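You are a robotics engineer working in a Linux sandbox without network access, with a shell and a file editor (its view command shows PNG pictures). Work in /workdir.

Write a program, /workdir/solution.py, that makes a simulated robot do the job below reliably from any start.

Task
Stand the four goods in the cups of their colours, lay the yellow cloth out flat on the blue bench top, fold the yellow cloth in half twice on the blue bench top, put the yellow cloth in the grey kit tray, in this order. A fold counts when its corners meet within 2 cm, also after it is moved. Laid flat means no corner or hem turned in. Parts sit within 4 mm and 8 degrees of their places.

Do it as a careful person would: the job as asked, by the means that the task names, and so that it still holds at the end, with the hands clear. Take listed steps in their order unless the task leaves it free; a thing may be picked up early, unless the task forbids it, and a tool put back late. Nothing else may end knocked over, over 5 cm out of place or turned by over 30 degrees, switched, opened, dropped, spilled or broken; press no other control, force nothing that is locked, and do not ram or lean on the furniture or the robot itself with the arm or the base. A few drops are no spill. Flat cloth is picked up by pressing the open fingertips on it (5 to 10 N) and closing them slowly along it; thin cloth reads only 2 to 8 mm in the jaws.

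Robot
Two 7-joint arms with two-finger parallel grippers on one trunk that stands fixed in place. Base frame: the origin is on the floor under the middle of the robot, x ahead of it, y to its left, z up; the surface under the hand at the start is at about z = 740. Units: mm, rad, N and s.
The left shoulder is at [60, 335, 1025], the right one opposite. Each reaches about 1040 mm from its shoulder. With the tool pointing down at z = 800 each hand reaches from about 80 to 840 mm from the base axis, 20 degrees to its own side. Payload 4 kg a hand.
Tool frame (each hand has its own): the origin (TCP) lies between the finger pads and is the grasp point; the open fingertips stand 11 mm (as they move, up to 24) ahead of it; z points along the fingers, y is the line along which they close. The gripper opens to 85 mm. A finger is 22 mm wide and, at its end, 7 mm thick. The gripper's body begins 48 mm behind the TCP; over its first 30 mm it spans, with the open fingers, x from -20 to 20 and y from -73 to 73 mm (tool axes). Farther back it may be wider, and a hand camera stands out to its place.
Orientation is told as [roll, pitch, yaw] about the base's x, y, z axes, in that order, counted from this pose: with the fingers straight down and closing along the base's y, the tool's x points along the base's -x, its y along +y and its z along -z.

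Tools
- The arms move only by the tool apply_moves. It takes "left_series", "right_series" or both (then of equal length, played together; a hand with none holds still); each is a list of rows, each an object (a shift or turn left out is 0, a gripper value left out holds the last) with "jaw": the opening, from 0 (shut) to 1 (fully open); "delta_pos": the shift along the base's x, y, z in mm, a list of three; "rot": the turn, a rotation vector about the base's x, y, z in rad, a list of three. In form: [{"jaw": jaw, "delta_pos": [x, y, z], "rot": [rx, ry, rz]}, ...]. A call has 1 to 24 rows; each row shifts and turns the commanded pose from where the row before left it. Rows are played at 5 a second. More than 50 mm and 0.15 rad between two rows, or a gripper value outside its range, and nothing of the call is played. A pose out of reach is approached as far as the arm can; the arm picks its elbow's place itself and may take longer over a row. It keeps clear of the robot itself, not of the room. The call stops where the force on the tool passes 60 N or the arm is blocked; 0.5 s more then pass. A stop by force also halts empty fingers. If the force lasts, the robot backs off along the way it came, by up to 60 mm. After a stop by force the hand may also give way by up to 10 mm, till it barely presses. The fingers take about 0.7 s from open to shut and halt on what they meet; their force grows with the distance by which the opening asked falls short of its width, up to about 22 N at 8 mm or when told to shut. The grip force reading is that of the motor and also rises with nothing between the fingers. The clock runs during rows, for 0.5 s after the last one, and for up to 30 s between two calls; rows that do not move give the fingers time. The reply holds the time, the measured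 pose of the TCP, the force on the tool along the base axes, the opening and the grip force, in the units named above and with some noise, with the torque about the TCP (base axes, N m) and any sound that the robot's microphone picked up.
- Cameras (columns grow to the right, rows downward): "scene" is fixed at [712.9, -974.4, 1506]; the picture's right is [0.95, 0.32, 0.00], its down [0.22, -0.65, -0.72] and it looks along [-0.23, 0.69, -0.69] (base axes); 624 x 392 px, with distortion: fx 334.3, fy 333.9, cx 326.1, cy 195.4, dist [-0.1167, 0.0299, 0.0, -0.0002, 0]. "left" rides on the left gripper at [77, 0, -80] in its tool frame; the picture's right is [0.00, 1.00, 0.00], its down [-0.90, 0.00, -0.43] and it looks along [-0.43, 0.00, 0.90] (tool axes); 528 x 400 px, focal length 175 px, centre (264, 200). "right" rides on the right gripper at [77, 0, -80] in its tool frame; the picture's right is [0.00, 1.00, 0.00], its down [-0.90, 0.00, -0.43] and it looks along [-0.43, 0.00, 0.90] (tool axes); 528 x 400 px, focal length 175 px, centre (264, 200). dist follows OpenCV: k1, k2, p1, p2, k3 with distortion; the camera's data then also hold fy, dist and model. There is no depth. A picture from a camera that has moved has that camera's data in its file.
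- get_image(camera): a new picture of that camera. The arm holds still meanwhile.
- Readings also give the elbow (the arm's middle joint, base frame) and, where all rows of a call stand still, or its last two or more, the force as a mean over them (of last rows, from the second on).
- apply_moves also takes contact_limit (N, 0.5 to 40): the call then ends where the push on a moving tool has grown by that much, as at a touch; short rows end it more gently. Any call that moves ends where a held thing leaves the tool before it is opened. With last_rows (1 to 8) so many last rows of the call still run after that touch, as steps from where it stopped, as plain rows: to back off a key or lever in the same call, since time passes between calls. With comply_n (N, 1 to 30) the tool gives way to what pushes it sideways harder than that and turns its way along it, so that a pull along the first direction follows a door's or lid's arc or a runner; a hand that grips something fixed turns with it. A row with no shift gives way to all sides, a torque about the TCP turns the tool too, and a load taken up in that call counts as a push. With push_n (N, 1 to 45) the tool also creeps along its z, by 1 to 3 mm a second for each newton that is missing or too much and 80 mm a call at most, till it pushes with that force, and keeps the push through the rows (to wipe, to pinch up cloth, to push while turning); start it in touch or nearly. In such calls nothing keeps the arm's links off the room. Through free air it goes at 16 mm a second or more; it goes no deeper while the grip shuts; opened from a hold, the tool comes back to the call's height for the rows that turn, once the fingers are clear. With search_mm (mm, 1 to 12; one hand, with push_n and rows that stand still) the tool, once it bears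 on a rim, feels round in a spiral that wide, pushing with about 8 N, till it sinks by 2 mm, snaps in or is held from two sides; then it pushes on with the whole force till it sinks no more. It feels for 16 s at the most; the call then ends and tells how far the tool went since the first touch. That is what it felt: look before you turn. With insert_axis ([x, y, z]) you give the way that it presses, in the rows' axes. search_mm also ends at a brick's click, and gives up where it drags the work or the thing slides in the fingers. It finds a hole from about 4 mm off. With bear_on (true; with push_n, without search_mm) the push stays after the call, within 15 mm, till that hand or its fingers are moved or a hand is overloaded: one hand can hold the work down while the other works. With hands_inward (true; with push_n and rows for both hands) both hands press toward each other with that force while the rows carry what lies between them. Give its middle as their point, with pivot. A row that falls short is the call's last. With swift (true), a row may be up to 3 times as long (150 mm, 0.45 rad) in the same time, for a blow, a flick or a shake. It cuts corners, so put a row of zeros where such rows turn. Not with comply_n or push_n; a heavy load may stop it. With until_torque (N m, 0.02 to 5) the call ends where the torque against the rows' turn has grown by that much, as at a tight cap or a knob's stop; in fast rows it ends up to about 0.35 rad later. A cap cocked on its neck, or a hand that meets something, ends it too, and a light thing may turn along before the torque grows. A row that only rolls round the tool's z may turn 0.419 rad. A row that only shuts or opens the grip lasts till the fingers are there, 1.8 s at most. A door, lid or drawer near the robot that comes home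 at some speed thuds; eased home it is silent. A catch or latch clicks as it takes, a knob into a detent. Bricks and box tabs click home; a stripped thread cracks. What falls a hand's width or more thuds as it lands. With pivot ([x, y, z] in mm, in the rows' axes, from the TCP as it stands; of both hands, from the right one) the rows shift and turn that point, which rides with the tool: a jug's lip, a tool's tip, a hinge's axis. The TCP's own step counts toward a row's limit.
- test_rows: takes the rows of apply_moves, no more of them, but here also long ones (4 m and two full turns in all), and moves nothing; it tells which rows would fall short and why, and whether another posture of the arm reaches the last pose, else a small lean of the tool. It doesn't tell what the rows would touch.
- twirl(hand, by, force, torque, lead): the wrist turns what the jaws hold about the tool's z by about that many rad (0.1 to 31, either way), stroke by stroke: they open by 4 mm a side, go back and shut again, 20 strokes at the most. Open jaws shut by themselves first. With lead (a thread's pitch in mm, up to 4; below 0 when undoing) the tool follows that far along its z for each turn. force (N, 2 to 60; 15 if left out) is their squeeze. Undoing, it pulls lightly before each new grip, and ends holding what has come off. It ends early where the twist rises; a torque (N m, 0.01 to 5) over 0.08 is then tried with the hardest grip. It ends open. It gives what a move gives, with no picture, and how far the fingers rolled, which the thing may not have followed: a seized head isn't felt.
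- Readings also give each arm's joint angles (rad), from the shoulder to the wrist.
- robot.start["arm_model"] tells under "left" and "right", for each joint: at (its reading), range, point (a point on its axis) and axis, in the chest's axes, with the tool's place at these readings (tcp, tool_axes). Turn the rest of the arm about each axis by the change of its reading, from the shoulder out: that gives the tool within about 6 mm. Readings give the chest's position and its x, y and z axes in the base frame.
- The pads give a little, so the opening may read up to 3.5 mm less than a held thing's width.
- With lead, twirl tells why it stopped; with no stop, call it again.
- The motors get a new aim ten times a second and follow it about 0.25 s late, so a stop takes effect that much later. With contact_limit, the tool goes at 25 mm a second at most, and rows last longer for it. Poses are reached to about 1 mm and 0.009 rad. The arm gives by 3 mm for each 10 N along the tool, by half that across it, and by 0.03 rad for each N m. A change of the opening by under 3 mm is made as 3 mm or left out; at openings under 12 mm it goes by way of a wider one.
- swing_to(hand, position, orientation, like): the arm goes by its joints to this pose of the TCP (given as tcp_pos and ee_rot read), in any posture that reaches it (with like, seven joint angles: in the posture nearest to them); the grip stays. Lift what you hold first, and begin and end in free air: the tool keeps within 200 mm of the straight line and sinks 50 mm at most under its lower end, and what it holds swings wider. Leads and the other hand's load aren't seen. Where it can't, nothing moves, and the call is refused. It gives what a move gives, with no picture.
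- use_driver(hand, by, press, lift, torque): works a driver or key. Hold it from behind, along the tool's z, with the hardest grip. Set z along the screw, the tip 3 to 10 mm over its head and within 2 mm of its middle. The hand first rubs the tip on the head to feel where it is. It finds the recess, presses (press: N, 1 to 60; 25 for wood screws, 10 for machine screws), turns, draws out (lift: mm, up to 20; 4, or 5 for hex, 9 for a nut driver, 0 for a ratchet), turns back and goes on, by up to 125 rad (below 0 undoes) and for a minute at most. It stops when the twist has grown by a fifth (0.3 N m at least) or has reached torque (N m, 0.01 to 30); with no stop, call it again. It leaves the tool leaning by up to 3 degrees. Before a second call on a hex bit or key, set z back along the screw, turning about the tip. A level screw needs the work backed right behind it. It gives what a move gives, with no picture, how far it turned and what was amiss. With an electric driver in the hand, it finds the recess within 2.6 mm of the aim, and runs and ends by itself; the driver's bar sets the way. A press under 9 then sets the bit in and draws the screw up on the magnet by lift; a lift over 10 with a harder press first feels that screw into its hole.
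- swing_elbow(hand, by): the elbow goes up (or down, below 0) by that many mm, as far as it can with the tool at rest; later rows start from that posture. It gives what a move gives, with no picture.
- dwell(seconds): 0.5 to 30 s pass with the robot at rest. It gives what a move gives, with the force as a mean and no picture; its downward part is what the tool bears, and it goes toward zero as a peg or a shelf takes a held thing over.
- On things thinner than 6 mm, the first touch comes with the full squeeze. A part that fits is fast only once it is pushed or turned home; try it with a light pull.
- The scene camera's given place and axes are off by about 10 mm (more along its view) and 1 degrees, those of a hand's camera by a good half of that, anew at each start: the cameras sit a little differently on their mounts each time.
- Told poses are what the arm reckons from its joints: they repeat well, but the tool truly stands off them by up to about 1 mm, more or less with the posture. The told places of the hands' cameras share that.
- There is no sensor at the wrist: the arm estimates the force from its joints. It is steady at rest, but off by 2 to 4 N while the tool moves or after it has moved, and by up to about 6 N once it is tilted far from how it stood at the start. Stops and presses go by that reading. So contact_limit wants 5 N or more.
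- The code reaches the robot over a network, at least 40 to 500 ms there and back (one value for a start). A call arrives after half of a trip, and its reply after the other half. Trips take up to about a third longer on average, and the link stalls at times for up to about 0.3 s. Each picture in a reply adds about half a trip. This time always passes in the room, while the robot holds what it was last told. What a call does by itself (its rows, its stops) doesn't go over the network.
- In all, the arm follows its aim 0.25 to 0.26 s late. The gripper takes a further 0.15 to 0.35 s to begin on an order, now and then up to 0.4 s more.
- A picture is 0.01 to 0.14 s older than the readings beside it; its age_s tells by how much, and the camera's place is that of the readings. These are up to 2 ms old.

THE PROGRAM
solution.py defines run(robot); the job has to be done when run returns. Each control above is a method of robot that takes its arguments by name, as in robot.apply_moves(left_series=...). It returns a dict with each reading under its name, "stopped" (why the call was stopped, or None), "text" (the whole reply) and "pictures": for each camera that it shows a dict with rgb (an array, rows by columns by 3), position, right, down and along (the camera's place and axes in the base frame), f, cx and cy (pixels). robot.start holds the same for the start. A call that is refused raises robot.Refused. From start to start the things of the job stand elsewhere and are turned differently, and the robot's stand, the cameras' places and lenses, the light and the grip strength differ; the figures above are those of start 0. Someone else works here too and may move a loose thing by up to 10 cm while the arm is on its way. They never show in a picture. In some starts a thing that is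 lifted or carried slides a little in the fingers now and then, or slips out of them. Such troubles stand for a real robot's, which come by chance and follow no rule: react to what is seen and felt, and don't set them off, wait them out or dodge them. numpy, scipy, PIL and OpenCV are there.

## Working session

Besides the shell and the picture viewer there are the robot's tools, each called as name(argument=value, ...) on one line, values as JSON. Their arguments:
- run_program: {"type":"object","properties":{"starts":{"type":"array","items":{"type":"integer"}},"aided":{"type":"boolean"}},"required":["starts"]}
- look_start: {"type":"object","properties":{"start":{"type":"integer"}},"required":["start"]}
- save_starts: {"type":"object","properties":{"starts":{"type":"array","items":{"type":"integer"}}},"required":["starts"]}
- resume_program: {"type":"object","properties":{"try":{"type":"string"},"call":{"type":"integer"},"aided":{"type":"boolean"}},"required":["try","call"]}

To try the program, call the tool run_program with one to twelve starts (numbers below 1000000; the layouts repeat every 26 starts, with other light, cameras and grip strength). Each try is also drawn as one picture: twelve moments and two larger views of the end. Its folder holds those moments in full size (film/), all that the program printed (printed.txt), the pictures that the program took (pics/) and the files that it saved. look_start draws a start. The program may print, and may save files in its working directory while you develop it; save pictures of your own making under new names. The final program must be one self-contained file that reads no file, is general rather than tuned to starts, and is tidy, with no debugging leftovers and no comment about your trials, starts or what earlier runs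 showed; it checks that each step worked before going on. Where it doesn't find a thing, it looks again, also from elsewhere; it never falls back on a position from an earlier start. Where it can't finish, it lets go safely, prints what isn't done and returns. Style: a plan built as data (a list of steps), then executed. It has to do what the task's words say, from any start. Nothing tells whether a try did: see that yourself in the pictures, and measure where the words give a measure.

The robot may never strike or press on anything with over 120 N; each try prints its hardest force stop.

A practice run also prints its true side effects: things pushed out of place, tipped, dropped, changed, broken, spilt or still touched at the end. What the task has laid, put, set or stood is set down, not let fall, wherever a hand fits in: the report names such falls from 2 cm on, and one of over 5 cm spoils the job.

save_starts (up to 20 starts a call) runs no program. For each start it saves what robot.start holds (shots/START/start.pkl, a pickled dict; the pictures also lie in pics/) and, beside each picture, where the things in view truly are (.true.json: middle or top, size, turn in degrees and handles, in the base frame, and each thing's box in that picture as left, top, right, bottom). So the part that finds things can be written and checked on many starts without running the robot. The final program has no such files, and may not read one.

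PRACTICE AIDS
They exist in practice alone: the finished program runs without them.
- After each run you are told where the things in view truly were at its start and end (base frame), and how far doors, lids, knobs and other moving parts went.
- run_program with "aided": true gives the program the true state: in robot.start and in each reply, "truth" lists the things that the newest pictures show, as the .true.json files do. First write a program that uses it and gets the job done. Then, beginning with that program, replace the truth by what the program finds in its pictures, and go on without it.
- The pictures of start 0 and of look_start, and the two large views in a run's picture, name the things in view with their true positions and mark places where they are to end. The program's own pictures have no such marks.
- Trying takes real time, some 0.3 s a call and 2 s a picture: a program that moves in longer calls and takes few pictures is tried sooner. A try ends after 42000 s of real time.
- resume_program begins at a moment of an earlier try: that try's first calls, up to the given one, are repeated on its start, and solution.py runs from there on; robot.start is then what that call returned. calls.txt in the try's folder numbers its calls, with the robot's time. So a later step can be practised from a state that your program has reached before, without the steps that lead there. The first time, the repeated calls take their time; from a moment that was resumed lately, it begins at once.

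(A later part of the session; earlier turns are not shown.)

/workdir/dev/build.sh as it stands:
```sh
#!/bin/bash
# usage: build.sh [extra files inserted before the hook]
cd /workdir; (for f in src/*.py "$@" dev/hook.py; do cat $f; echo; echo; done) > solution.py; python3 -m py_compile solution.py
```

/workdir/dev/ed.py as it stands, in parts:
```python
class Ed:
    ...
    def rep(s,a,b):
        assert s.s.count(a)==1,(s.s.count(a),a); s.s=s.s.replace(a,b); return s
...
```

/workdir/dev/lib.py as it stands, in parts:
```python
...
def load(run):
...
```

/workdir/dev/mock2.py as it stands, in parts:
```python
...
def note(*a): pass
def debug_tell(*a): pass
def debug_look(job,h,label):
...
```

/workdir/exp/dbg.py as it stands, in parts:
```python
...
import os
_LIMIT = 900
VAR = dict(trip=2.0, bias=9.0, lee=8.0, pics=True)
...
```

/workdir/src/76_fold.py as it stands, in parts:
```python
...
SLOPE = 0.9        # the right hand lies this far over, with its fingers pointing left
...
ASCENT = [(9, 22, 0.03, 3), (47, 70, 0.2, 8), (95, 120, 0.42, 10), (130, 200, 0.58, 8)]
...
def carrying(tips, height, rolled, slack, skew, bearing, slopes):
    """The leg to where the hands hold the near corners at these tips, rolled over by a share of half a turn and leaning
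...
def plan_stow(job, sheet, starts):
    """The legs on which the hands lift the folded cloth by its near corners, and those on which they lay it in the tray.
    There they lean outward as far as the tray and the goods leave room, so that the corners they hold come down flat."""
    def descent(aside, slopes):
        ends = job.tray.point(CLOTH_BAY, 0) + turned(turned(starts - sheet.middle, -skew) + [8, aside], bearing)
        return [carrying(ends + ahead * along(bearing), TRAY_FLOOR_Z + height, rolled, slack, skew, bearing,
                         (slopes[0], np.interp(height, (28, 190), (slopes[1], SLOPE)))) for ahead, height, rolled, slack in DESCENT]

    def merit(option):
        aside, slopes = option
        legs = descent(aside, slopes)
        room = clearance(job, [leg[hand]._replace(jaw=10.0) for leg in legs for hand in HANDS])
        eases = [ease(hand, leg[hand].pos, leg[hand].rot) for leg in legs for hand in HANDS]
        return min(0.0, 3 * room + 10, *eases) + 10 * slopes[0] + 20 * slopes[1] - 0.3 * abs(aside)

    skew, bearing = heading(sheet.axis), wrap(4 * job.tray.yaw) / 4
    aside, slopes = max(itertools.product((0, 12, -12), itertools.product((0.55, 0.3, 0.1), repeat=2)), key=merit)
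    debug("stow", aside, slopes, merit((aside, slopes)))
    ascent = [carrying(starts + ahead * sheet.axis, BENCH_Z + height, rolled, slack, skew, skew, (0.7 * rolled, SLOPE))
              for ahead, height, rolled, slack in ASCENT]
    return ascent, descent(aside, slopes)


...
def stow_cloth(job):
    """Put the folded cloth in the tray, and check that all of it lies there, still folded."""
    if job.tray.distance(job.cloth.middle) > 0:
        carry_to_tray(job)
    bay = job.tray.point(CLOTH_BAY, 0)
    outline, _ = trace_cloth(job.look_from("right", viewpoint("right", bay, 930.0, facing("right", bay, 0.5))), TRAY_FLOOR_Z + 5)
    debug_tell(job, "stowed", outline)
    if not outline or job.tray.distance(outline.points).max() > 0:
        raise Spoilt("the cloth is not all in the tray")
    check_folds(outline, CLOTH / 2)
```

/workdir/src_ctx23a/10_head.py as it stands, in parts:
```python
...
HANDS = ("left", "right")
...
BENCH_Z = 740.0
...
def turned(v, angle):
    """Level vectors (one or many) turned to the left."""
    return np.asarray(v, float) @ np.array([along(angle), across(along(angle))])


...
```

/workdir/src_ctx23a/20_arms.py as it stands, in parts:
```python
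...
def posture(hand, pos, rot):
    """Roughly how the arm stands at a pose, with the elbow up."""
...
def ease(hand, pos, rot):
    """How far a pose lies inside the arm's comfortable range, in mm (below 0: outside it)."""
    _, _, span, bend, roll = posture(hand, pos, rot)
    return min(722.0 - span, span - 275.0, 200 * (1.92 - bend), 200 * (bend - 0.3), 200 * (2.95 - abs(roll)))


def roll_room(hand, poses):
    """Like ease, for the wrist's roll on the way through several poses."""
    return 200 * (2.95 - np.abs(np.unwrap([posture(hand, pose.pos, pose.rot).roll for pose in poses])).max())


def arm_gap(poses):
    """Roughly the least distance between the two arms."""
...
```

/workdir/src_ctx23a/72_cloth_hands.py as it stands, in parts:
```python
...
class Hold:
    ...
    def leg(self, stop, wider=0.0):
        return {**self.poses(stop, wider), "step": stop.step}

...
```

```bash
cd /workdir && python3 - <<'E'
import sys; sys.path.insert(0,'dev')
from ed import Ed
with Ed('src/76_fold.py') as e:
    e.rep("""        eases = [ease(hand, leg[hand].pos, leg[hand].rot) for leg in legs for hand in HANDS]
        return min""","""        eases = [ease(hand, leg[hand].pos, leg[hand].rot) for leg in legs for hand in HANDS]
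        eases += [200 * (posture(hand, leg[hand].pos, leg[hand].rot).bend - 0.55) for leg in legs for hand in HANDS]
        eases += [roll_room(hand, [leg[hand] for leg in ascent + legs]) for hand in HANDS]
        return min""")
    e.rep("""    ascent = [carrying(starts + ahead * sheet.axis, BENCH_Z + height, rolled, slack, skew, skew, (0.7 * rolled, SLOPE))
              for ahead, height, rolled, slack in ASCENT]
""","")
    e.rep("""    aside, slopes = max(itertools""","""    ascent = [carrying(starts + ahead * sheet.axis, BENCH_Z + height, rolled, slack, skew, skew, (0.6 * rolled, SLOPE))
              for ahead, height, rolled, slack in ASCENT]
    aside, slopes = max(itertools""")
E
dev/build.sh exp/dbg.py && python3 dev/mock2.py 2>&1 | cut -c1-320; python3 -c "
import pickle
for b,t in sorted(set(pickle.load(open('/workdir/dev/layouts.pkl','rb')))): print([round(x) for x in b],[round(x,2) for x in t])"
```

```text
216 544  pinched {'lq2': 15, 'lj4': 12}  y0 243 lean 0.24  down {'rj5': 6}   pinched {'lq2': 15, 'lj4': 14}  y0 185 lean 0.24 [12 (0.55, 0.3) -34]  hanging {'rj5': 14}   over {'lq2': 7, 'rj4': 13}   S {'rj7': -49} 
216 544  pinched {'lj4': 13}  y0 203 lean 0.24  down {'rj5': 14}   under {'rj4': 14}   pinched {'lj4': 14}  y0 175 lean 0.24 [0 (0.3, 0.55) -22]  hanging {'rj5': 14}   over {'rj4': -2, 'lj7': 4}   down {'lj7': 4}   out {'lj7': 7}   up {'lj7': 2}   S {'lj7': 1} 
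266 494 y0 173 lean 0.16  under {'rj4': 14}  y0 135 lean 0.16 [0 (0.55, 0.55) -17]  over {'rj4': 10} 
266 544 y0 173 lean 0.16 y0 175 lean 0.16 [12 (0.3, 0.55) -3]  over {'rj4': 10}   up {'lj7': 10}   S {'lj7': 9} 
316 494 y0 113 lean 0.08 y0 115 lean 0.08 [0 (0.55, 0.55) -6]
316 544 y0 113 lean 0.08 y0 115 lean 0.08 [12 (0.3, 0.55) 6]
316 644 y0 143 lean 0.08 y0 115 lean 0.08 [0 (0.3, 0.55) 14]  S {'rj7': -47} 
366 494 y0 3 lean 0.00 y0 5 lean 0.00 [0 (0.55, 0.55) 4]
366 544 y0 43 lean 0.00 y0 5 lean 0.00 [0 (0.3, 0.55) 12]
366 594 y0 93 lean 0.00 y0 35 lean 0.00 [0 (0.3, 0.55) 14]
416 494 y0 3 lean 0.00 y0 5 lean 0.00 [0 (0.55, 0.55) 16]
416 544 y0 43 lean 0.00 y0 5 lean 0.00 [0 (0.3, 0.55) 14]
416 644 y0 143 lean 0.00 y0 85 lean 0.00 [0 (0.3, 0.55) 14]
[216, 794, -554, 544] [366.0, -108.0, -1.47]
[216, 794, -554, 544] [415.0, -295.0, 0.0]
[266, 844, -604, 494] [465.0, -345.0, 0.0]
[266, 844, -554, 544] [465.0, -295.0, 0.0]
[316, 894, -604, 494] [515.0, -345.0, 0.0]
[316, 894, -554, 544] [515.0, -295.0, 0.0]
[316, 894, -454, 644] [515.0, -195.0, 0.0]
[366, 944, -604, 494] [565.0, -345.0, 0.0]
[366, 944, -554, 544] [565.0, -295.0, 0.0]
[366, 944, -504, 594] [565.0, -245.0, 0.0]
[416, 994, -604, 494] [615.0, -345.0, 0.0]
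[416, 994, -554, 544] [615.0, -295.0, 0.0]
[416, 994, -454, 644] [615.0, -195.0, 0.0]
```

```bash
cd /workdir && grep -n "ends = \|^ASCENT\|^DESCENT" -A1 src_ctx22a/76_fold.py src_ctx23a/76_fold.py src/76_fold.py | cut -c1-260; grep -n "CLOTH_BAY\|TRAY_HALF\|TRAY_RIM_Z\|TRAY_FLOOR_Z\|CUP_ROW" src/40_scene.py | head
```

```text
src_ctx22a/76_fold.py:16:ASCENT = [(15, 45, 0.3), (70, 130, 0.9), (130, 255, 1.3)]
src_ctx22a/76_fold.py:17:DESCENT = [(262, 255, 1.3), (262, 190, 1.3), (180, 181, 1.35), (148, 150, 1.5), (95, 106, 1.9), (42, 60, 2.5), (0, 11, np.pi)]
src_ctx22a/76_fold.py-18-
--
src_ctx23a/76_fold.py:15:ASCENT = [(9, 22, 0.03, 3), (47, 70, 0.2, 8), (95, 125, 0.35, 10), (130, 200, 0.42, 10)]
src_ctx23a/76_fold.py:16:DESCENT = [(110, 196, 0.42, 10), (163, 190, 0.42, 10), (163, 150, 0.42, 10), (95, 110, 0.35, 10), (50, 65, 0.2, 8),
src_ctx23a/76_fold.py-17-           (12, 28, 0.05, 3), (0, 14, 0.0, 0)]
--
src_ctx23a/76_fold.py:304:        ends = job.tray.point(CLOTH_BAY, 0) + turned(turned(starts - sheet.middle, -skew) + [-12, aside], bearing)
src_ctx23a/76_fold.py-305-        return [carrying(ends + ahead * along(bearing), TRAY_FLOOR_Z + height, rolled, slack, skew, bearing,
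--
src/76_fold.py:15:ASCENT = [(9, 22, 0.03, 3), (47, 70, 0.2, 8), (95, 120, 0.42, 10), (130, 200, 0.58, 8)]
src/76_fold.py:16:DESCENT = [(-110, 200, 0.58, 8), (-235, 196, 0.58, 8), (-235, 165, 0.58, 8), (-190, 148, 0.6, 8), (-140, 120, 0.62, 8),
src/76_fold.py-17-           (-90, 90, 0.66, 8), (-45, 56, 0.7, 6), (-12, 28, 0.76, 1), (0, 14, 0.8, -3)]
--
src/76_fold.py:304:        ends = job.tray.point(CLOTH_BAY, 0) + turned(turned(starts - sheet.middle, -skew) + [8, aside], bearing)
src/76_fold.py-305-        return [carrying(ends + ahead * along(bearing), TRAY_FLOOR_Z + height, rolled, slack, skew, bearing,
3:TRAY_HALF = np.array([143.0, 108.0])     # along and across the tray
4:TRAY_FLOOR_Z, TRAY_RIM_Z, CUP_RIM_Z = BENCH_Z + 4, BENCH_Z + 30, BENCH_Z + 24
5:CUP_ROW, CLOTH_BAY = 106.0, -36.0        # along the tray, from its middle
19:        over = np.abs(self.local(points)) - TRAY_HALF
23:        return self.point(CUP_ROW, CUPS[colour][0])
59:                middle = a - step * CUPS[first][0] - CUP_ROW * ahead
112:    pixels = view.project(at(offsets + tray[:2], TRAY_RIM_Z - 4)).astype(np.float32)
```

```bash
cd /workdir && python3 - <<'E'
import sys; sys.path.insert(0,'dev')
from ed import Ed
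with Ed('src/76_fold.py') as e:
    e.rep("turned(turned(starts - sheet.middle, -skew) + [8, aside], bearing)","turned(turned(starts - sheet.middle, -skew) * [-1, 1] + [-8, aside], bearing)")
E
sed -n 285,330p src_ctx22a/76_fold.py; dev/build.sh exp/dbg.py && python3 dev/mock2.py 2>&1 | cut -c1-320
```

```text
    """Take both near corners, carry them over and lay them on the far ones."""
    sheet, feed = present_corner(job, CLOTH, lambda sheet: arch_comfort(job, sheet))
    sheet = take_corner(job, sheet, feed, 1.9)
    side = across(sheet.axis)
    take_crease(job, sheet)
    job.go(*arch_legs(job, sheet, {hand: job.arms.tip(hand)[:2] for hand in HANDS}), {})
    if len(holding(job)) < 2:
        raise Spoilt("the cloth slipped out of the fingers")
    debug_look(job, "left", "down")
    here = loosen(job, "left")
    job.draw_back({"left": Pose(here + at(VAR["flop"] * side, VAR["flopz"])), "step": 10})
    job.draw_back({"left": Pose(here + at((10 + VAR["flop"]) * side, 90.0))})
    leave_corner(job, 3.0)
    job.go({"right": Pose(at(SLOPING_PLACE, job.arms.pos("right")[2]))})
    job.cloth_place, job.crease = sheet.middle + CLOTH / 4 * sheet.axis, -sheet.axis
    look_at_cloth(job, "folded")
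    check_folds(job.cloth, CLOTH / 2)


def stow_legs(job, sheet, yaw, slope):
    """The legs on which the right hand lifts the folded cloth by its corner, lets it hang with the fingers at a slope,
    and lays it in the tray with its diagonal at the yaw."""
    tip = sheet.bite(job.bench)
    diagonal = unit(sheet.far_crease - tip)
    way = yaw - np.pi / 2 + heading(diagonal)
    end = job.tray.point(CLOTH_BAY, 0) - norm(sheet.middle - tip) * along(yaw) + 10 * along(way)
    poses = [aslant(at(tip + ahead * diagonal, BENCH_Z + height), 0.0, np.pi - roll, np.pi / 2, np.interp(height, (45, 255), (SLOPE, slope)))
             for ahead, height, roll in ASCENT]
    poses += [aslant(at(end + back * along(yaw), TRAY_FLOOR_Z + height), 0.0, way + np.pi / 2 - roll, way, np.interp(height, (30, 205), (0.6, slope)))
              for back, height, roll in DESCENT]
    return [{"right": pose, "step": 25} for pose in poses]


def plan_stow(job, sheet):
    """Of the legs that the arm can make, those with the steepest slope: it lets the cloth hang most freely."""
    def comfort(legs):
        poses = job.arms.trace(legs)["right"][2::2]
        return min(0.0, roll_room("right", poses), 3 * clearance(job, [leg["right"] for leg in legs[3:]]) + 30,
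                   *(ease("right", pose.pos, pose.rot) for pose in poses))

    return max((stow_legs(job, sheet, job.tray.yaw + np.pi / 4 + k * np.pi / 2, slope)
                for slope in (1.1, 0.85, 0.6) for k in (1, 2, 3, 0)), key=comfort)


def carry_to_tray(job):
    """Take the folded cloth by its four corners together, lift it and lay it in the tray's bay."""
216 544  pinched {'lq2': 15, 'lj4': 12}  y0 243 lean 0.24  down {'rj5': 6}   pinched {'lq2': 15, 'lj4': 14}  y0 185 lean 0.24 [0 (0.1, 0.1) -14]  hanging {'rj5': 14}   over {'lj7': 13}   down {'lj7': 13, 'gap': 3} (array([397., -15., 800.]), array([ 406., -125.,  796.]))  out {'gap': -4} (array([404., -17., 787.]), arr
216 544  pinched {'lj4': 13}  y0 203 lean 0.24  down {'rj5': 14}   under {'rj4': 14}   pinched {'lj4': 14}  y0 175 lean 0.24 [12 (0.3, 0.55) 7]  hanging {'rj5': 14}   over {'rj4': 9} 
266 494 y0 173 lean 0.16  under {'rj4': 14}  y0 135 lean 0.16 [0 (0.55, 0.55) 5]
266 544 y0 173 lean 0.16 y0 175 lean 0.16 [0 (0.3, 0.55) 12]
316 494 y0 113 lean 0.08 y0 115 lean 0.08 [0 (0.55, 0.55) 16]
316 544 y0 113 lean 0.08 y0 115 lean 0.08 [0 (0.3, 0.55) 14]
316 644 y0 143 lean 0.08 y0 115 lean 0.08 [0 (0.3, 0.55) 14]  S {'rj7': -47} 
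366 494 y0 3 lean 0.00 y0 5 lean 0.00 [0 (0.55, 0.55) 16]
366 544 y0 43 lean 0.00 y0 5 lean 0.00 [0 (0.55, 0.55) 16]
366 594 y0 93 lean 0.00 y0 35 lean 0.00 [0 (0.55, 0.55) 16]
416 494 y0 3 lean 0.00 y0 5 lean 0.00 [0 (0.55, 0.55) 16]
416 544 y0 43 lean 0.00 y0 5 lean 0.00 [0 (0.55, 0.55) 16]
416 644 y0 143 lean 0.00 y0 85 lean 0.00 [0 (0.55, 0.55) 16]
```

```bash
cd /workdir && python3 - <<'E'
import sys; sys.path.insert(0,'dev')
from ed import Ed
with Ed('src/76_fold.py') as e:
    e.rep("* [-1, 1] + [-8, aside], bearing)","* [-1, 1] + [0, aside], bearing)")
    e.rep("""        return min(0.0, 3 * room + 10, *eases)""","""        gap = arm_gap({hand: legs[-1][hand] for hand in HANDS})
        return min(0.0, 3 * room + 10, 2 * gap - 50, *eases)""")
E
sed -i 's/^def debug_tell(\*a): pass/def debug_tell(job,label,*a):\n    if label=="stowed": debug_look(job,"",label)/' dev/mock2.py
dev/build.sh exp/dbg.py && python3 dev/mock2.py 2>&1 | cut -c1-420;  Q=1 python3 dev/mock2.py 2>&1 | grep -A22 "^316 644" | tail -8
```

```text
216 544  pinched {'lq2': 15, 'lj4': 12}  y0 243 lean 0.24  down {'rj5': 6}   pinched {'lq2': 15, 'lj4': 14}  y0 185 lean 0.24 [12 (0.1, 0.3) -22]  hanging {'rj5': 14}   stowed {'rj7': -32}   S {'rj7': -32} 
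216 544  pinched {'lj4': 13}  y0 203 lean 0.24  down {'rj5': 14}   under {'rj4': 14}   pinched {'lj4': 14}  y0 175 lean 0.24 [12 (0.3, 0.55) 8]  hanging {'rj5': 14}   over {'rj4': 10} 
266 494 y0 173 lean 0.16  under {'rj4': 14}  y0 135 lean 0.16 [0 (0.55, 0.55) 7]
266 544 y0 173 lean 0.16 y0 175 lean 0.16 [0 (0.3, 0.55) 13]
316 494 y0 113 lean 0.08 y0 115 lean 0.08 [0 (0.55, 0.55) 16]
316 544 y0 113 lean 0.08 y0 115 lean 0.08 [0 (0.3, 0.55) 14]
316 644 y0 143 lean 0.08 y0 115 lean 0.08 [0 (0.3, 0.55) 14]  stowed {'rj7': -47}   S {'rj7': -47} 
366 494 y0 3 lean 0.00 y0 5 lean 0.00 [0 (0.55, 0.55) 16]
366 544 y0 43 lean 0.00 y0 5 lean 0.00 [0 (0.55, 0.55) 16]
366 594 y0 93 lean 0.00 y0 35 lean 0.00 [0 (0.55, 0.55) 16]
416 494 y0 3 lean 0.00 y0 5 lean 0.00 [0 (0.55, 0.55) 16]
416 544 y0 43 lean 0.00 y0 5 lean 0.00 [0 (0.55, 0.55) 16]
416 644 y0 143 lean 0.00 y0 85 lean 0.00 [0 (0.55, 0.55) 16]
 y0 115 lean 0.08 [0 (0.3, 0.55) 14]hanging [ 1.7  -0.64  1.32 -0.94] [ 2.2  -1.96  0.54 -0.91]
over [ 1.63 -0.27  0.85 -2.47] [ 2.28 -0.76  1.35 -0.59]
down [ 1.2  -0.51  0.84 -2.6 ] [ 1.81 -1.09  0.99 -1.55]
out [ 1.23 -0.5   0.89 -2.61] [ 1.8  -1.02  1.06 -1.6 ]
up [ 1.17 -0.47  1.02 -2.67] [ 1.77 -0.93  1.16 -1.72]
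  stowed {'rj7': -47} stowed [1.76 0.06 1.03 0.01] [ 1.78 -0.05  0.98 -3.61]
  S {'rj7': -47} 
366 494slide ['left', 'right'] [547.  15.] 1.17 1.4901161193847656e-08 0.35
```

```bash
cd /workdir && sed -i 's/viewpoint("right", bay, 930.0, facing("right", bay, 0.5))/viewpoint("right", bay, 930.0, facing("right", bay, 2.9))/' src/76_fold.py && dev/build.sh exp/dbg.py && python3 dev/mock2.py 2>&1 | cut -c1-300 | head -8; cp -r src src_ctx24a; for s in $(seq 143 168); do echo -n "$s:$((s%26)) "; done
```

```text
216 544  pinched {'lq2': 15, 'lj4': 12}  y0 243 lean 0.24  down {'rj5': 6}   pinched {'lq2': 15, 'lj4': 14}  y0 185 lean 0.24 [12 (0.1, 0.3) -22]  hanging {'rj5': 14} 
216 544  pinched {'lj4': 13}  y0 203 lean 0.24  down {'rj5': 14}   under {'rj4': 14}   pinched {'lj4': 14}  y0 175 lean 0.24 [12 (0.3, 0.55) 8]  hanging {'rj5': 14}   over {'rj4': 10} 
266 494 y0 173 lean 0.16  under {'rj4': 14}  y0 135 lean 0.16 [0 (0.55, 0.55) 7]
266 544 y0 173 lean 0.16 y0 175 lean 0.16 [0 (0.3, 0.55) 13]
316 494 y0 113 lean 0.08 y0 115 lean 0.08 [0 (0.55, 0.55) 16]
316 544 y0 113 lean 0.08 y0 115 lean 0.08 [0 (0.3, 0.55) 14]
316 644 y0 143 lean 0.08 y0 115 lean 0.08 [0 (0.3, 0.55) 14]
366 494 y0 3 lean 0.00 y0 5 lean 0.00 [0 (0.55, 0.55) 16]
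143:13 144:14 145:15 146:16 147:17 148:18 149:19 150:20 151:21 152:22 153:23 154:24 155:25 156:0 157:1 158:2 159:3 160:4 161:5 162:6 163:7 164:8 165:9 166:10 167:11 168:12 
```

```bash
cd /workdir && sed -i 's/^_LIMIT = 900/_LIMIT = 1000/' exp/dbg.py && dev/build.sh exp/dbg.py; df -h /workdir | tail -1
```

```text
/dev/vda        252G  4.5G   77G   6% /
```

run_program(starts=[143,144,145,146,147,148,149,150,151,152,153,166], aided=true)

```text
start 143: the program ran to its end; ended at 874 s after 479 calls; force stops 0; side effects: none; picture: runs/099_start143/film.png
truly, at the start (base frame, mm): teal spray bottle middle [686.0, -132.0, 794.0], turned 143.0 degrees; orange keyboard brush middle [529.0, -163.0, 779.0], turned -151.0 degrees; red air blower middle [427.0, -151.0, 796.0], turned 132.0 degrees; purple swab tube middle [617.0, -141.0, 786.0], turned 125.0 degrees; yellow cloth middle [583.0, 131.0, 760.0], its own corners [[540.0, 103.0, 741.0], [613.0, 41.0, 741.0], [538.0, 77.0, 781.0], [644.0, 225.0, 744.0]], 21% lying open; blue bench top top [655.0, -55.0, 740.0], turned -90.0 degrees; grey kit tray top [529.0, -345.0, 744.0], turned -90.0 degrees; grey kit tray middle [565.0, -345.0, 755.0], turned -90.0 degrees
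truly, at the end (base frame, mm): teal spray bottle middle [671.0, -267.0, 798.0], turned 131.0 degrees; orange keyboard brush middle [672.0, -316.0, 783.0], turned -156.0 degrees; red air blower middle [672.0, -368.0, 800.0], turned -104.0 degrees; purple swab tube middle [672.0, -426.0, 790.0], turned 110.0 degrees; yellow cloth middle [545.0, -346.0, 751.0], its own corners [[603.0, -422.0, 758.0], [608.0, -421.0, 752.0], [609.0, -424.0, 745.0], [599.0, -424.0, 747.0]], 25% lying open; grey kit tray top [529.0, -345.0, 744.0], turned -90.0 degrees; grey kit tray middle [565.0, -345.0, 755.0], turned -90.0 degrees

start 144: the program ran to its end; ended at 1001 s after 513 calls; force stops 0; side effects: none; picture: runs/099_start144/film.png
truly, at the start (base frame, mm): teal spray bottle middle [811.0, -53.0, 794.0], turned 133.0 degrees; orange keyboard brush middle [524.0, -102.0, 779.0], turned 43.0 degrees; red air blower middle [426.0, 30.0, 796.0], turned -60.0 degrees; purple swab tube middle [660.0, -46.0, 786.0], turned 167.0 degrees; yellow cloth middle [527.0, 192.0, 759.0], its own corners [[497.0, 177.0, 741.0], [581.0, 122.0, 741.0], [487.0, 145.0, 772.0], [559.0, 321.0, 744.0]], 22% lying open; blue bench top top [655.0, -5.0, 740.0], turned -90.0 degrees; grey kit tray top [529.0, -295.0, 744.0], turned -90.0 degrees; grey kit tray middle [565.0, -295.0, 755.0], turned -90.0 degrees
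truly, at the end (base frame, mm): teal spray bottle middle [672.0, -217.0, 798.0], turned -15.0 degrees; orange keyboard brush middle [671.0, -267.0, 783.0], turned 23.0 degrees; red air blower middle [671.0, -319.0, 800.0], turned -92.0 degrees; purple swab tube middle [672.0, -377.0, 790.0], turned 138.0 degrees; yellow cloth middle [438.0, 41.0, 744.0], its own corners [[342.0, -2.0, 735.0], [362.0, 7.0, 762.0], [343.0, 3.0, 745.0], [346.0, 5.0, 741.0]], 26% lying open; blue bench top top [655.0, -5.0, 740.0], turned -90.0 degrees; grey kit tray top [529.0, -295.0, 744.0], turned -90.0 degrees; grey kit tray middle [565.0, -295.0, 755.0], turned -90.0 degrees; red scrap tray middle [635.0, -770.0, 754.0], turned -90.0 degrees
CRASH

start 145: the program ran to its end; ended at 1001 s after 469 calls; force stops 0; side effects: none; picture: runs/099_start145/film.png
truly, at the start (base frame, mm): teal spray bottle middle [746.0, -191.0, 794.0], turned 146.0 degrees; orange keyboard brush middle [544.0, -49.0, 779.0], turned 50.0 degrees; red air blower middle [670.0, -112.0, 796.0], turned 5.0 degrees; purple swab tube middle [431.0, -112.0, 786.0], turned -174.0 degrees; yellow cloth middle [556.0, 253.0, 764.0], its own corners [[506.0, 234.0, 742.0], [565.0, 178.0, 741.0], [491.0, 220.0, 760.0], [631.0, 355.0, 741.0]], 20% lying open; blue bench top top [605.0, -5.0, 740.0], turned -90.0 degrees; grey kit tray top [479.0, -295.0, 744.0], turned -90.0 degrees; grey kit tray middle [515.0, -295.0, 755.0], turned -90.0 degrees
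truly, at the end (base frame, mm): teal spray bottle middle [621.0, -218.0, 798.0], turned -2.0 degrees; orange keyboard brush middle [621.0, -267.0, 783.0], turned 27.0 degrees; red air blower middle [622.0, -321.0, 800.0], turned -2.0 degrees; purple swab tube middle [621.0, -377.0, 790.0], turned 108.0 degrees; yellow cloth middle [491.0, -313.0, 751.0], its own corners [[561.0, -383.0, 745.0], [557.0, -387.0, 745.0], [544.0, -384.0, 764.0], [544.0, -393.0, 755.0]], 26% lying open; blue bench top top [605.0, -5.0, 740.0], turned -90.0 degrees; grey kit tray top [479.0, -295.0, 744.0], turned -90.0 degrees; grey kit tray middle [515.0, -295.0, 755.0], turned -90.0 degrees
CRASH

start 146: the program ran to its end; ended at 657 s after 313 calls; force stops 0; side effects: none; picture: runs/099_start146/film.png
truly, at the start (base frame, mm): teal spray bottle middle [603.0, -130.0, 794.0], turned 12.0 degrees; orange keyboard brush middle [453.0, -68.0, 779.0], turned 108.0 degrees; red air blower middle [515.0, -25.0, 796.0], turned 63.0 degrees; purple swab tube middle [290.0, -95.0, 786.0], turned -126.0 degrees; yellow cloth middle [408.0, 183.0, 764.0], its own corners [[361.0, 175.0, 741.0], [419.0, 99.0, 741.0], [348.0, 143.0, 758.0], [491.0, 298.0, 742.0]], 21% lying open; blue bench top top [505.0, -5.0, 740.0], turned -90.0 degrees; grey kit tray top [379.0, -295.0, 744.0], turned -90.0 degrees; grey kit tray middle [415.0, -295.0, 755.0], turned -90.0 degrees
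truly, at the end (base frame, mm): teal spray bottle middle [522.0, -217.0, 798.0], turned 6.0 degrees; orange keyboard brush middle [521.0, -267.0, 783.0], turned 47.0 degrees; red air blower middle [521.0, -320.0, 800.0], turned 41.0 degrees; purple swab tube middle [522.0, -377.0, 790.0], turned -178.0 degrees; yellow cloth middle [394.0, -302.0, 752.0], its own corners [[450.0, -377.0, 764.0], [444.0, -377.0, 767.0], [472.0, -362.0, 759.0], [458.0, -364.0, 761.0]], 25% lying open; blue bench top top [505.0, -5.0, 740.0], turned -90.0 degrees; grey kit tray top [379.0, -295.0, 744.0], turned -90.0 degrees; grey kit tray middle [415.0, -295.0, 755.0], turned -90.0 degrees; red scrap tray middle [485.0, -770.0, 754.0], turned -90.0 degrees

start 147: the program ran to its end; ended at 995 s after 461 calls; force stops 0; side effects: none; picture: runs/099_start147/film.png
truly, at the start (base frame, mm): teal spray bottle middle [418.0, -161.0, 794.0], turned -56.0 degrees; orange keyboard brush middle [799.0, -159.0, 779.0], turned -144.0 degrees; red air blower middle [596.0, -70.0, 796.0], turned -103.0 degrees; purple swab tube middle [596.0, -175.0, 786.0], turned -103.0 degrees; yellow cloth middle [515.0, 73.0, 765.0], its own corners [[482.0, 45.0, 741.0], [582.0, 7.0, 741.0], [504.0, -13.0, 742.0], [533.0, 178.0, 742.0]], 18% lying open; blue bench top top [605.0, -55.0, 740.0], turned -90.0 degrees; grey kit tray top [479.0, -345.0, 744.0], turned -90.0 degrees; grey kit tray middle [515.0, -345.0, 755.0], turned -90.0 degrees
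truly, at the end (base frame, mm): teal spray bottle middle [621.0, -267.0, 798.0], turned -75.0 degrees; orange keyboard brush middle [621.0, -319.0, 783.0], turned 147.0 degrees; red air blower middle [621.0, -371.0, 800.0], turned -104.0 degrees; purple swab tube middle [621.0, -427.0, 790.0], turned -130.0 degrees; yellow cloth middle [502.0, -360.0, 750.0], its own corners [[554.0, -441.0, 752.0], [556.0, -440.0, 755.0], [562.0, -436.0, 754.0], [562.0, -427.0, 755.0]], 24% lying open; blue bench top top [605.0, -55.0, 740.0], turned -90.0 degrees; grey kit tray top [479.0, -346.0, 744.0], turned -90.0 degrees; grey kit tray middle [515.0, -346.0, 755.0], turned -90.0 degrees; red scrap tray middle [585.0, -820.0, 754.0], turned -90.0 degrees

start 148: the program ran to its end; ended at 1002 s after 542 calls; force stops 0; side effects: none; picture: runs/099_start148/film.png
truly, at the start (base frame, mm): teal spray bottle middle [466.0, 0.0, 794.0], turned 38.0 degrees; orange keyboard brush middle [671.0, -139.0, 779.0], turned 75.0 degrees; red air blower middle [301.0, -126.0, 796.0], turned 85.0 degrees; purple swab tube middle [510.0, -88.0, 786.0], turned -134.0 degrees; yellow cloth middle [399.0, 237.0, 761.0], its own corners [[363.0, 213.0, 741.0], [437.0, 145.0, 741.0], [374.0, 153.0, 741.0], [444.0, 344.0, 743.0]], 22% lying open; blue bench top top [505.0, -5.0, 740.0], turned -90.0 degrees; grey kit tray top [379.0, -295.0, 744.0], turned -90.0 degrees; grey kit tray middle [415.0, -295.0, 755.0], turned -90.0 degrees
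truly, at the end (base frame, mm): teal spray bottle middle [521.0, -216.0, 798.0], turned 9.0 degrees; orange keyboard brush middle [522.0, -267.0, 783.0], turned 65.0 degrees; red air blower middle [522.0, -320.0, 800.0], turned 58.0 degrees; purple swab tube middle [522.0, -376.0, 790.0], turned 169.0 degrees; yellow cloth middle [371.0, 170.0, 745.0], its own corners [[280.0, 130.0, 745.0], [278.0, 127.0, 743.0], [280.0, 125.0, 741.0], [296.0, 128.0, 751.0]], 25% lying open; blue bench top top [505.0, -5.0, 740.0], turned -90.0 degrees; grey kit tray top [379.0, -295.0, 744.0], turned -90.0 degrees; grey kit tray middle [415.0, -295.0, 755.0], turned -90.0 degrees
CRASH

start 149: the program ran to its end; ended at 1003 s after 497 calls; force stops 0; side effects: none; picture: runs/099_start149/film.png
truly, at the start (base frame, mm): teal spray bottle middle [709.0, -114.0, 794.0], turned 84.0 degrees; orange keyboard brush middle [563.0, -12.0, 779.0], turned -163.0 degrees; red air blower middle [535.0, -173.0, 796.0], turned -98.0 degrees; purple swab tube middle [653.0, -39.0, 786.0], turned 87.0 degrees; yellow cloth middle [686.0, 120.0, 763.0], its own corners [[638.0, 102.0, 741.0], [715.0, 33.0, 741.0], [650.0, 37.0, 754.0], [720.0, 251.0, 741.0]], 22% lying open; blue bench top top [705.0, -55.0, 740.0], turned -90.0 degrees; grey kit tray top [579.0, -345.0, 744.0], turned -90.0 degrees; grey kit tray middle [615.0, -345.0, 755.0], turned -90.0 degrees
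truly, at the end (base frame, mm): teal spray bottle middle [721.0, -266.0, 798.0], turned 71.0 degrees; orange keyboard brush middle [721.0, -317.0, 783.0], turned 166.0 degrees; red air blower middle [722.0, -370.0, 800.0], turned 80.0 degrees; purple swab tube middle [721.0, -427.0, 790.0], turned 44.0 degrees; yellow cloth middle [655.0, 46.0, 742.0], its own corners [[835.0, 176.0, 741.0], [520.0, 219.0, 743.0], [488.0, -36.0, 741.0], [781.0, -132.0, 752.0]], 93% lying open; blue bench top top [705.0, -55.0, 740.0], turned -90.0 degrees; grey kit tray top [579.0, -345.0, 744.0], turned -90.0 degrees; grey kit tray middle [615.0, -345.0, 755.0], turned -90.0 degrees
CRASH

start 150: the program ran to its end; ended at 779 s after 403 calls; force stops 0; side effects: none; picture: runs/099_start150/film.png
truly, at the start (base frame, mm): teal spray bottle middle [552.0, -98.0, 794.0], turned 58.0 degrees; orange keyboard brush middle [649.0, -198.0, 779.0], turned 40.0 degrees; red air blower middle [716.0, -110.0, 796.0], turned -22.0 degrees; purple swab tube middle [446.0, -132.0, 786.0], turned 47.0 degrees; yellow cloth middle [496.0, 139.0, 764.0], its own corners [[451.0, 137.0, 741.0], [500.0, 55.0, 741.0], [439.0, 90.0, 762.0], [564.0, 252.0, 742.0]], 21% lying open; blue bench top top [605.0, -55.0, 740.0], turned -90.0 degrees; grey kit tray top [479.0, -345.0, 744.0], turned -90.0 degrees; grey kit tray middle [515.0, -345.0, 755.0], turned -90.0 degrees
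truly, at the end (base frame, mm): teal spray bottle middle [621.0, -265.0, 798.0], turned 38.0 degrees; orange keyboard brush middle [622.0, -316.0, 783.0], turned 28.0 degrees; red air blower middle [621.0, -370.0, 800.0], turned 178.0 degrees; purple swab tube middle [622.0, -427.0, 790.0], turned 11.0 degrees; yellow cloth middle [496.0, -355.0, 749.0], its own corners [[560.0, -404.0, 745.0], [548.0, -426.0, 763.0], [560.0, -425.0, 763.0], [555.0, -421.0, 767.0]], 26% lying open; blue bench top top [605.0, -55.0, 740.0], turned -90.0 degrees; grey kit tray top [479.0, -345.0, 744.0], turned -90.0 degrees; grey kit tray middle [515.0, -345.0, 755.0], turned -90.0 degrees; red scrap tray middle [585.0, -820.0, 754.0], turned -90.0 degrees

start 151: the program ran to its end; ended at 707 s after 339 calls; force stops 0; side effects: none; picture: runs/099_start151/film.png
truly, at the start (base frame, mm): teal spray bottle middle [700.0, -122.0, 794.0], turned 147.0 degrees; orange keyboard brush middle [503.0, 16.0, 779.0], turned -103.0 degrees; red air blower middle [689.0, 27.0, 796.0], turned -130.0 degrees; purple swab tube middle [636.0, -126.0, 786.0], turned -168.0 degrees; yellow cloth middle [602.0, 119.0, 762.0], its own corners [[570.0, 90.0, 741.0], [669.0, 56.0, 741.0], [557.0, 54.0, 767.0], [622.0, 254.0, 741.0]], 20% lying open; blue bench top top [705.0, -5.0, 740.0], turned -90.0 degrees; grey kit tray top [579.0, -295.0, 744.0], turned -90.0 degrees; grey kit tray middle [615.0, -295.0, 755.0], turned -90.0 degrees
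truly, at the end (base frame, mm): teal spray bottle middle [720.0, -216.0, 798.0], turned 139.0 degrees; orange keyboard brush middle [722.0, -266.0, 783.0], turned -136.0 degrees; red air blower middle [721.0, -320.0, 800.0], turned 167.0 degrees; purple swab tube middle [721.0, -376.0, 790.0], turned 136.0 degrees; yellow cloth middle [597.0, -314.0, 749.0], its own corners [[659.0, -392.0, 750.0], [666.0, -378.0, 758.0], [682.0, -373.0, 745.0], [682.0, -365.0, 747.0]], 27% lying open; blue bench top top [705.0, -5.0, 740.0], turned -90.0 degrees; grey kit tray top [579.0, -295.0, 744.0], turned -90.0 degrees; grey kit tray middle [615.0, -295.0, 755.0], turned -90.0 degrees; red scrap tray middle [685.0, -770.0, 754.0], turned -90.0 degrees

start 152: the program ran to its end; ended at 1001 s after 499 calls; force stops 0; side effects: ck cloth is still touched; picture: runs/099_start152/film.png
truly, at the start (base frame, mm): teal spray bottle middle [812.0, -75.0, 794.0], turned -102.0 degrees; orange keyboard brush middle [613.0, 81.0, 779.0], turned 65.0 degrees; red air blower middle [604.0, -71.0, 796.0], turned 44.0 degrees; purple swab tube middle [517.0, 5.0, 786.0], turned -179.0 degrees; yellow cloth middle [572.0, 257.0, 760.0], its own corners [[529.0, 252.0, 741.0], [616.0, 208.0, 741.0], [641.0, 169.0, 781.0], [604.0, 389.0, 743.0]], 26% lying open; blue bench top top [655.0, 45.0, 740.0], turned -90.0 degrees; grey kit tray top [529.0, -245.0, 744.0], turned -90.0 degrees; grey kit tray middle [565.0, -245.0, 755.0], turned -90.0 degrees
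truly, at the end (base frame, mm): teal spray bottle middle [672.0, -166.0, 798.0], turned -82.0 degrees; orange keyboard brush middle [671.0, -217.0, 783.0], turned 38.0 degrees; red air blower middle [671.0, -270.0, 800.0], turned -102.0 degrees; purple swab tube middle [671.0, -326.0, 790.0], turned 132.0 degrees; yellow cloth middle [420.0, 81.0, 744.0], its own corners [[324.0, 39.0, 741.0], [346.0, 41.0, 732.0], [327.0, 34.0, 741.0], [332.0, 60.0, 737.0]], 26% lying open; blue bench top top [655.0, 45.0, 740.0], turned -90.0 degrees; grey kit tray top [529.0, -245.0, 744.0], turned -90.0 degrees; grey kit tray middle [565.0, -245.0, 755.0], turned -90.0 degrees
CRASH

start 153: the program ran to its end; ended at 1003 s after 550 calls; force stops 1, the hardest at 60 N; side effects: none; picture: runs/099_start153/film.png
truly, at the start (base frame, mm): teal spray bottle middle [598.0, -187.0, 794.0], turned 101.0 degrees; orange keyboard brush middle [448.0, 2.0, 779.0], turned -44.0 degrees; red air blower middle [463.0, -69.0, 796.0], turned 69.0 degrees; purple swab tube middle [518.0, 19.0, 786.0], turned -38.0 degrees; yellow cloth middle [469.0, 121.0, 763.0], its own corners [[434.0, 86.0, 741.0], [513.0, 37.0, 741.0], [440.0, 61.0, 777.0], [493.0, 231.0, 741.0]], 21% lying open; blue bench top top [505.0, -5.0, 740.0], turned -90.0 degrees; grey kit tray top [379.0, -295.0, 744.0], turned -90.0 degrees; grey kit tray middle [415.0, -295.0, 755.0], turned -90.0 degrees
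truly, at the end (base frame, mm): teal spray bottle middle [521.0, -216.0, 798.0], turned 99.0 degrees; orange keyboard brush middle [522.0, -267.0, 783.0], turned 105.0 degrees; red air blower middle [521.0, -319.0, 800.0], turned -8.0 degrees; purple swab tube middle [771.0, -114.0, 754.0], turned 20.0 degrees; yellow cloth middle [412.0, -283.0, 753.0], its own corners [[464.0, -355.0, 762.0], [473.0, -351.0, 763.0], [482.0, -356.0, 745.0], [480.0, -347.0, 745.0]], 24% lying open; blue bench top top [505.0, -5.0, 740.0], turned -90.0 degrees; grey kit tray top [379.0, -295.0, 744.0], turned -90.0 degrees; grey kit tray middle [415.0, -295.0, 755.0], turned -90.0 degrees
CRASH

start 166: the program ran to its end; ended at 555 s after 309 calls; force stops 0; side effects: none; picture: runs/099_start166/film.png
truly, at the start (base frame, mm): teal spray bottle middle [559.0, -45.0, 794.0], turned -119.0 degrees; orange keyboard brush middle [581.0, -260.0, 779.0], turned -64.0 degrees; red air blower middle [701.0, -128.0, 796.0], turned -79.0 degrees; purple swab tube middle [526.0, -177.0, 786.0], turned 121.0 degrees; yellow cloth middle [436.0, 216.0, 761.0], its own corners [[386.0, 187.0, 741.0], [467.0, 135.0, 741.0], [378.0, 168.0, 741.0], [481.0, 339.0, 741.0]], 22% lying open; blue bench top top [505.0, -5.0, 740.0], turned -90.0 degrees; grey kit tray top [362.0, -72.0, 744.0], turned -174.0 degrees; grey kit tray middle [366.0, -108.0, 755.0], turned -174.0 degrees
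truly, at the end (base frame, mm): teal spray bottle middle [456.0, -205.0, 798.0], turned -86.0 degrees; orange keyboard brush middle [407.0, -210.0, 783.0], turned -52.0 degrees; red air blower middle [353.0, -216.0, 800.0], turned -166.0 degrees; purple swab tube middle [297.0, -222.0, 790.0], turned 116.0 degrees; yellow cloth middle [389.0, -94.0, 752.0], its own corners [[469.0, -150.0, 764.0], [462.0, -145.0, 764.0], [461.0, -145.0, 767.0], [472.0, -156.0, 760.0]], 25% lying open; blue bench top top [505.0, -5.0, 740.0], turned -90.0 degrees; grey kit tray top [362.0, -72.0, 744.0], turned -174.0 degrees; red scrap tray middle [485.0, -770.0, 754.0], turned -90.0 degrees; grey kit tray middle [366.0, -108.0, 755.0], turned -174.0 degrees
```

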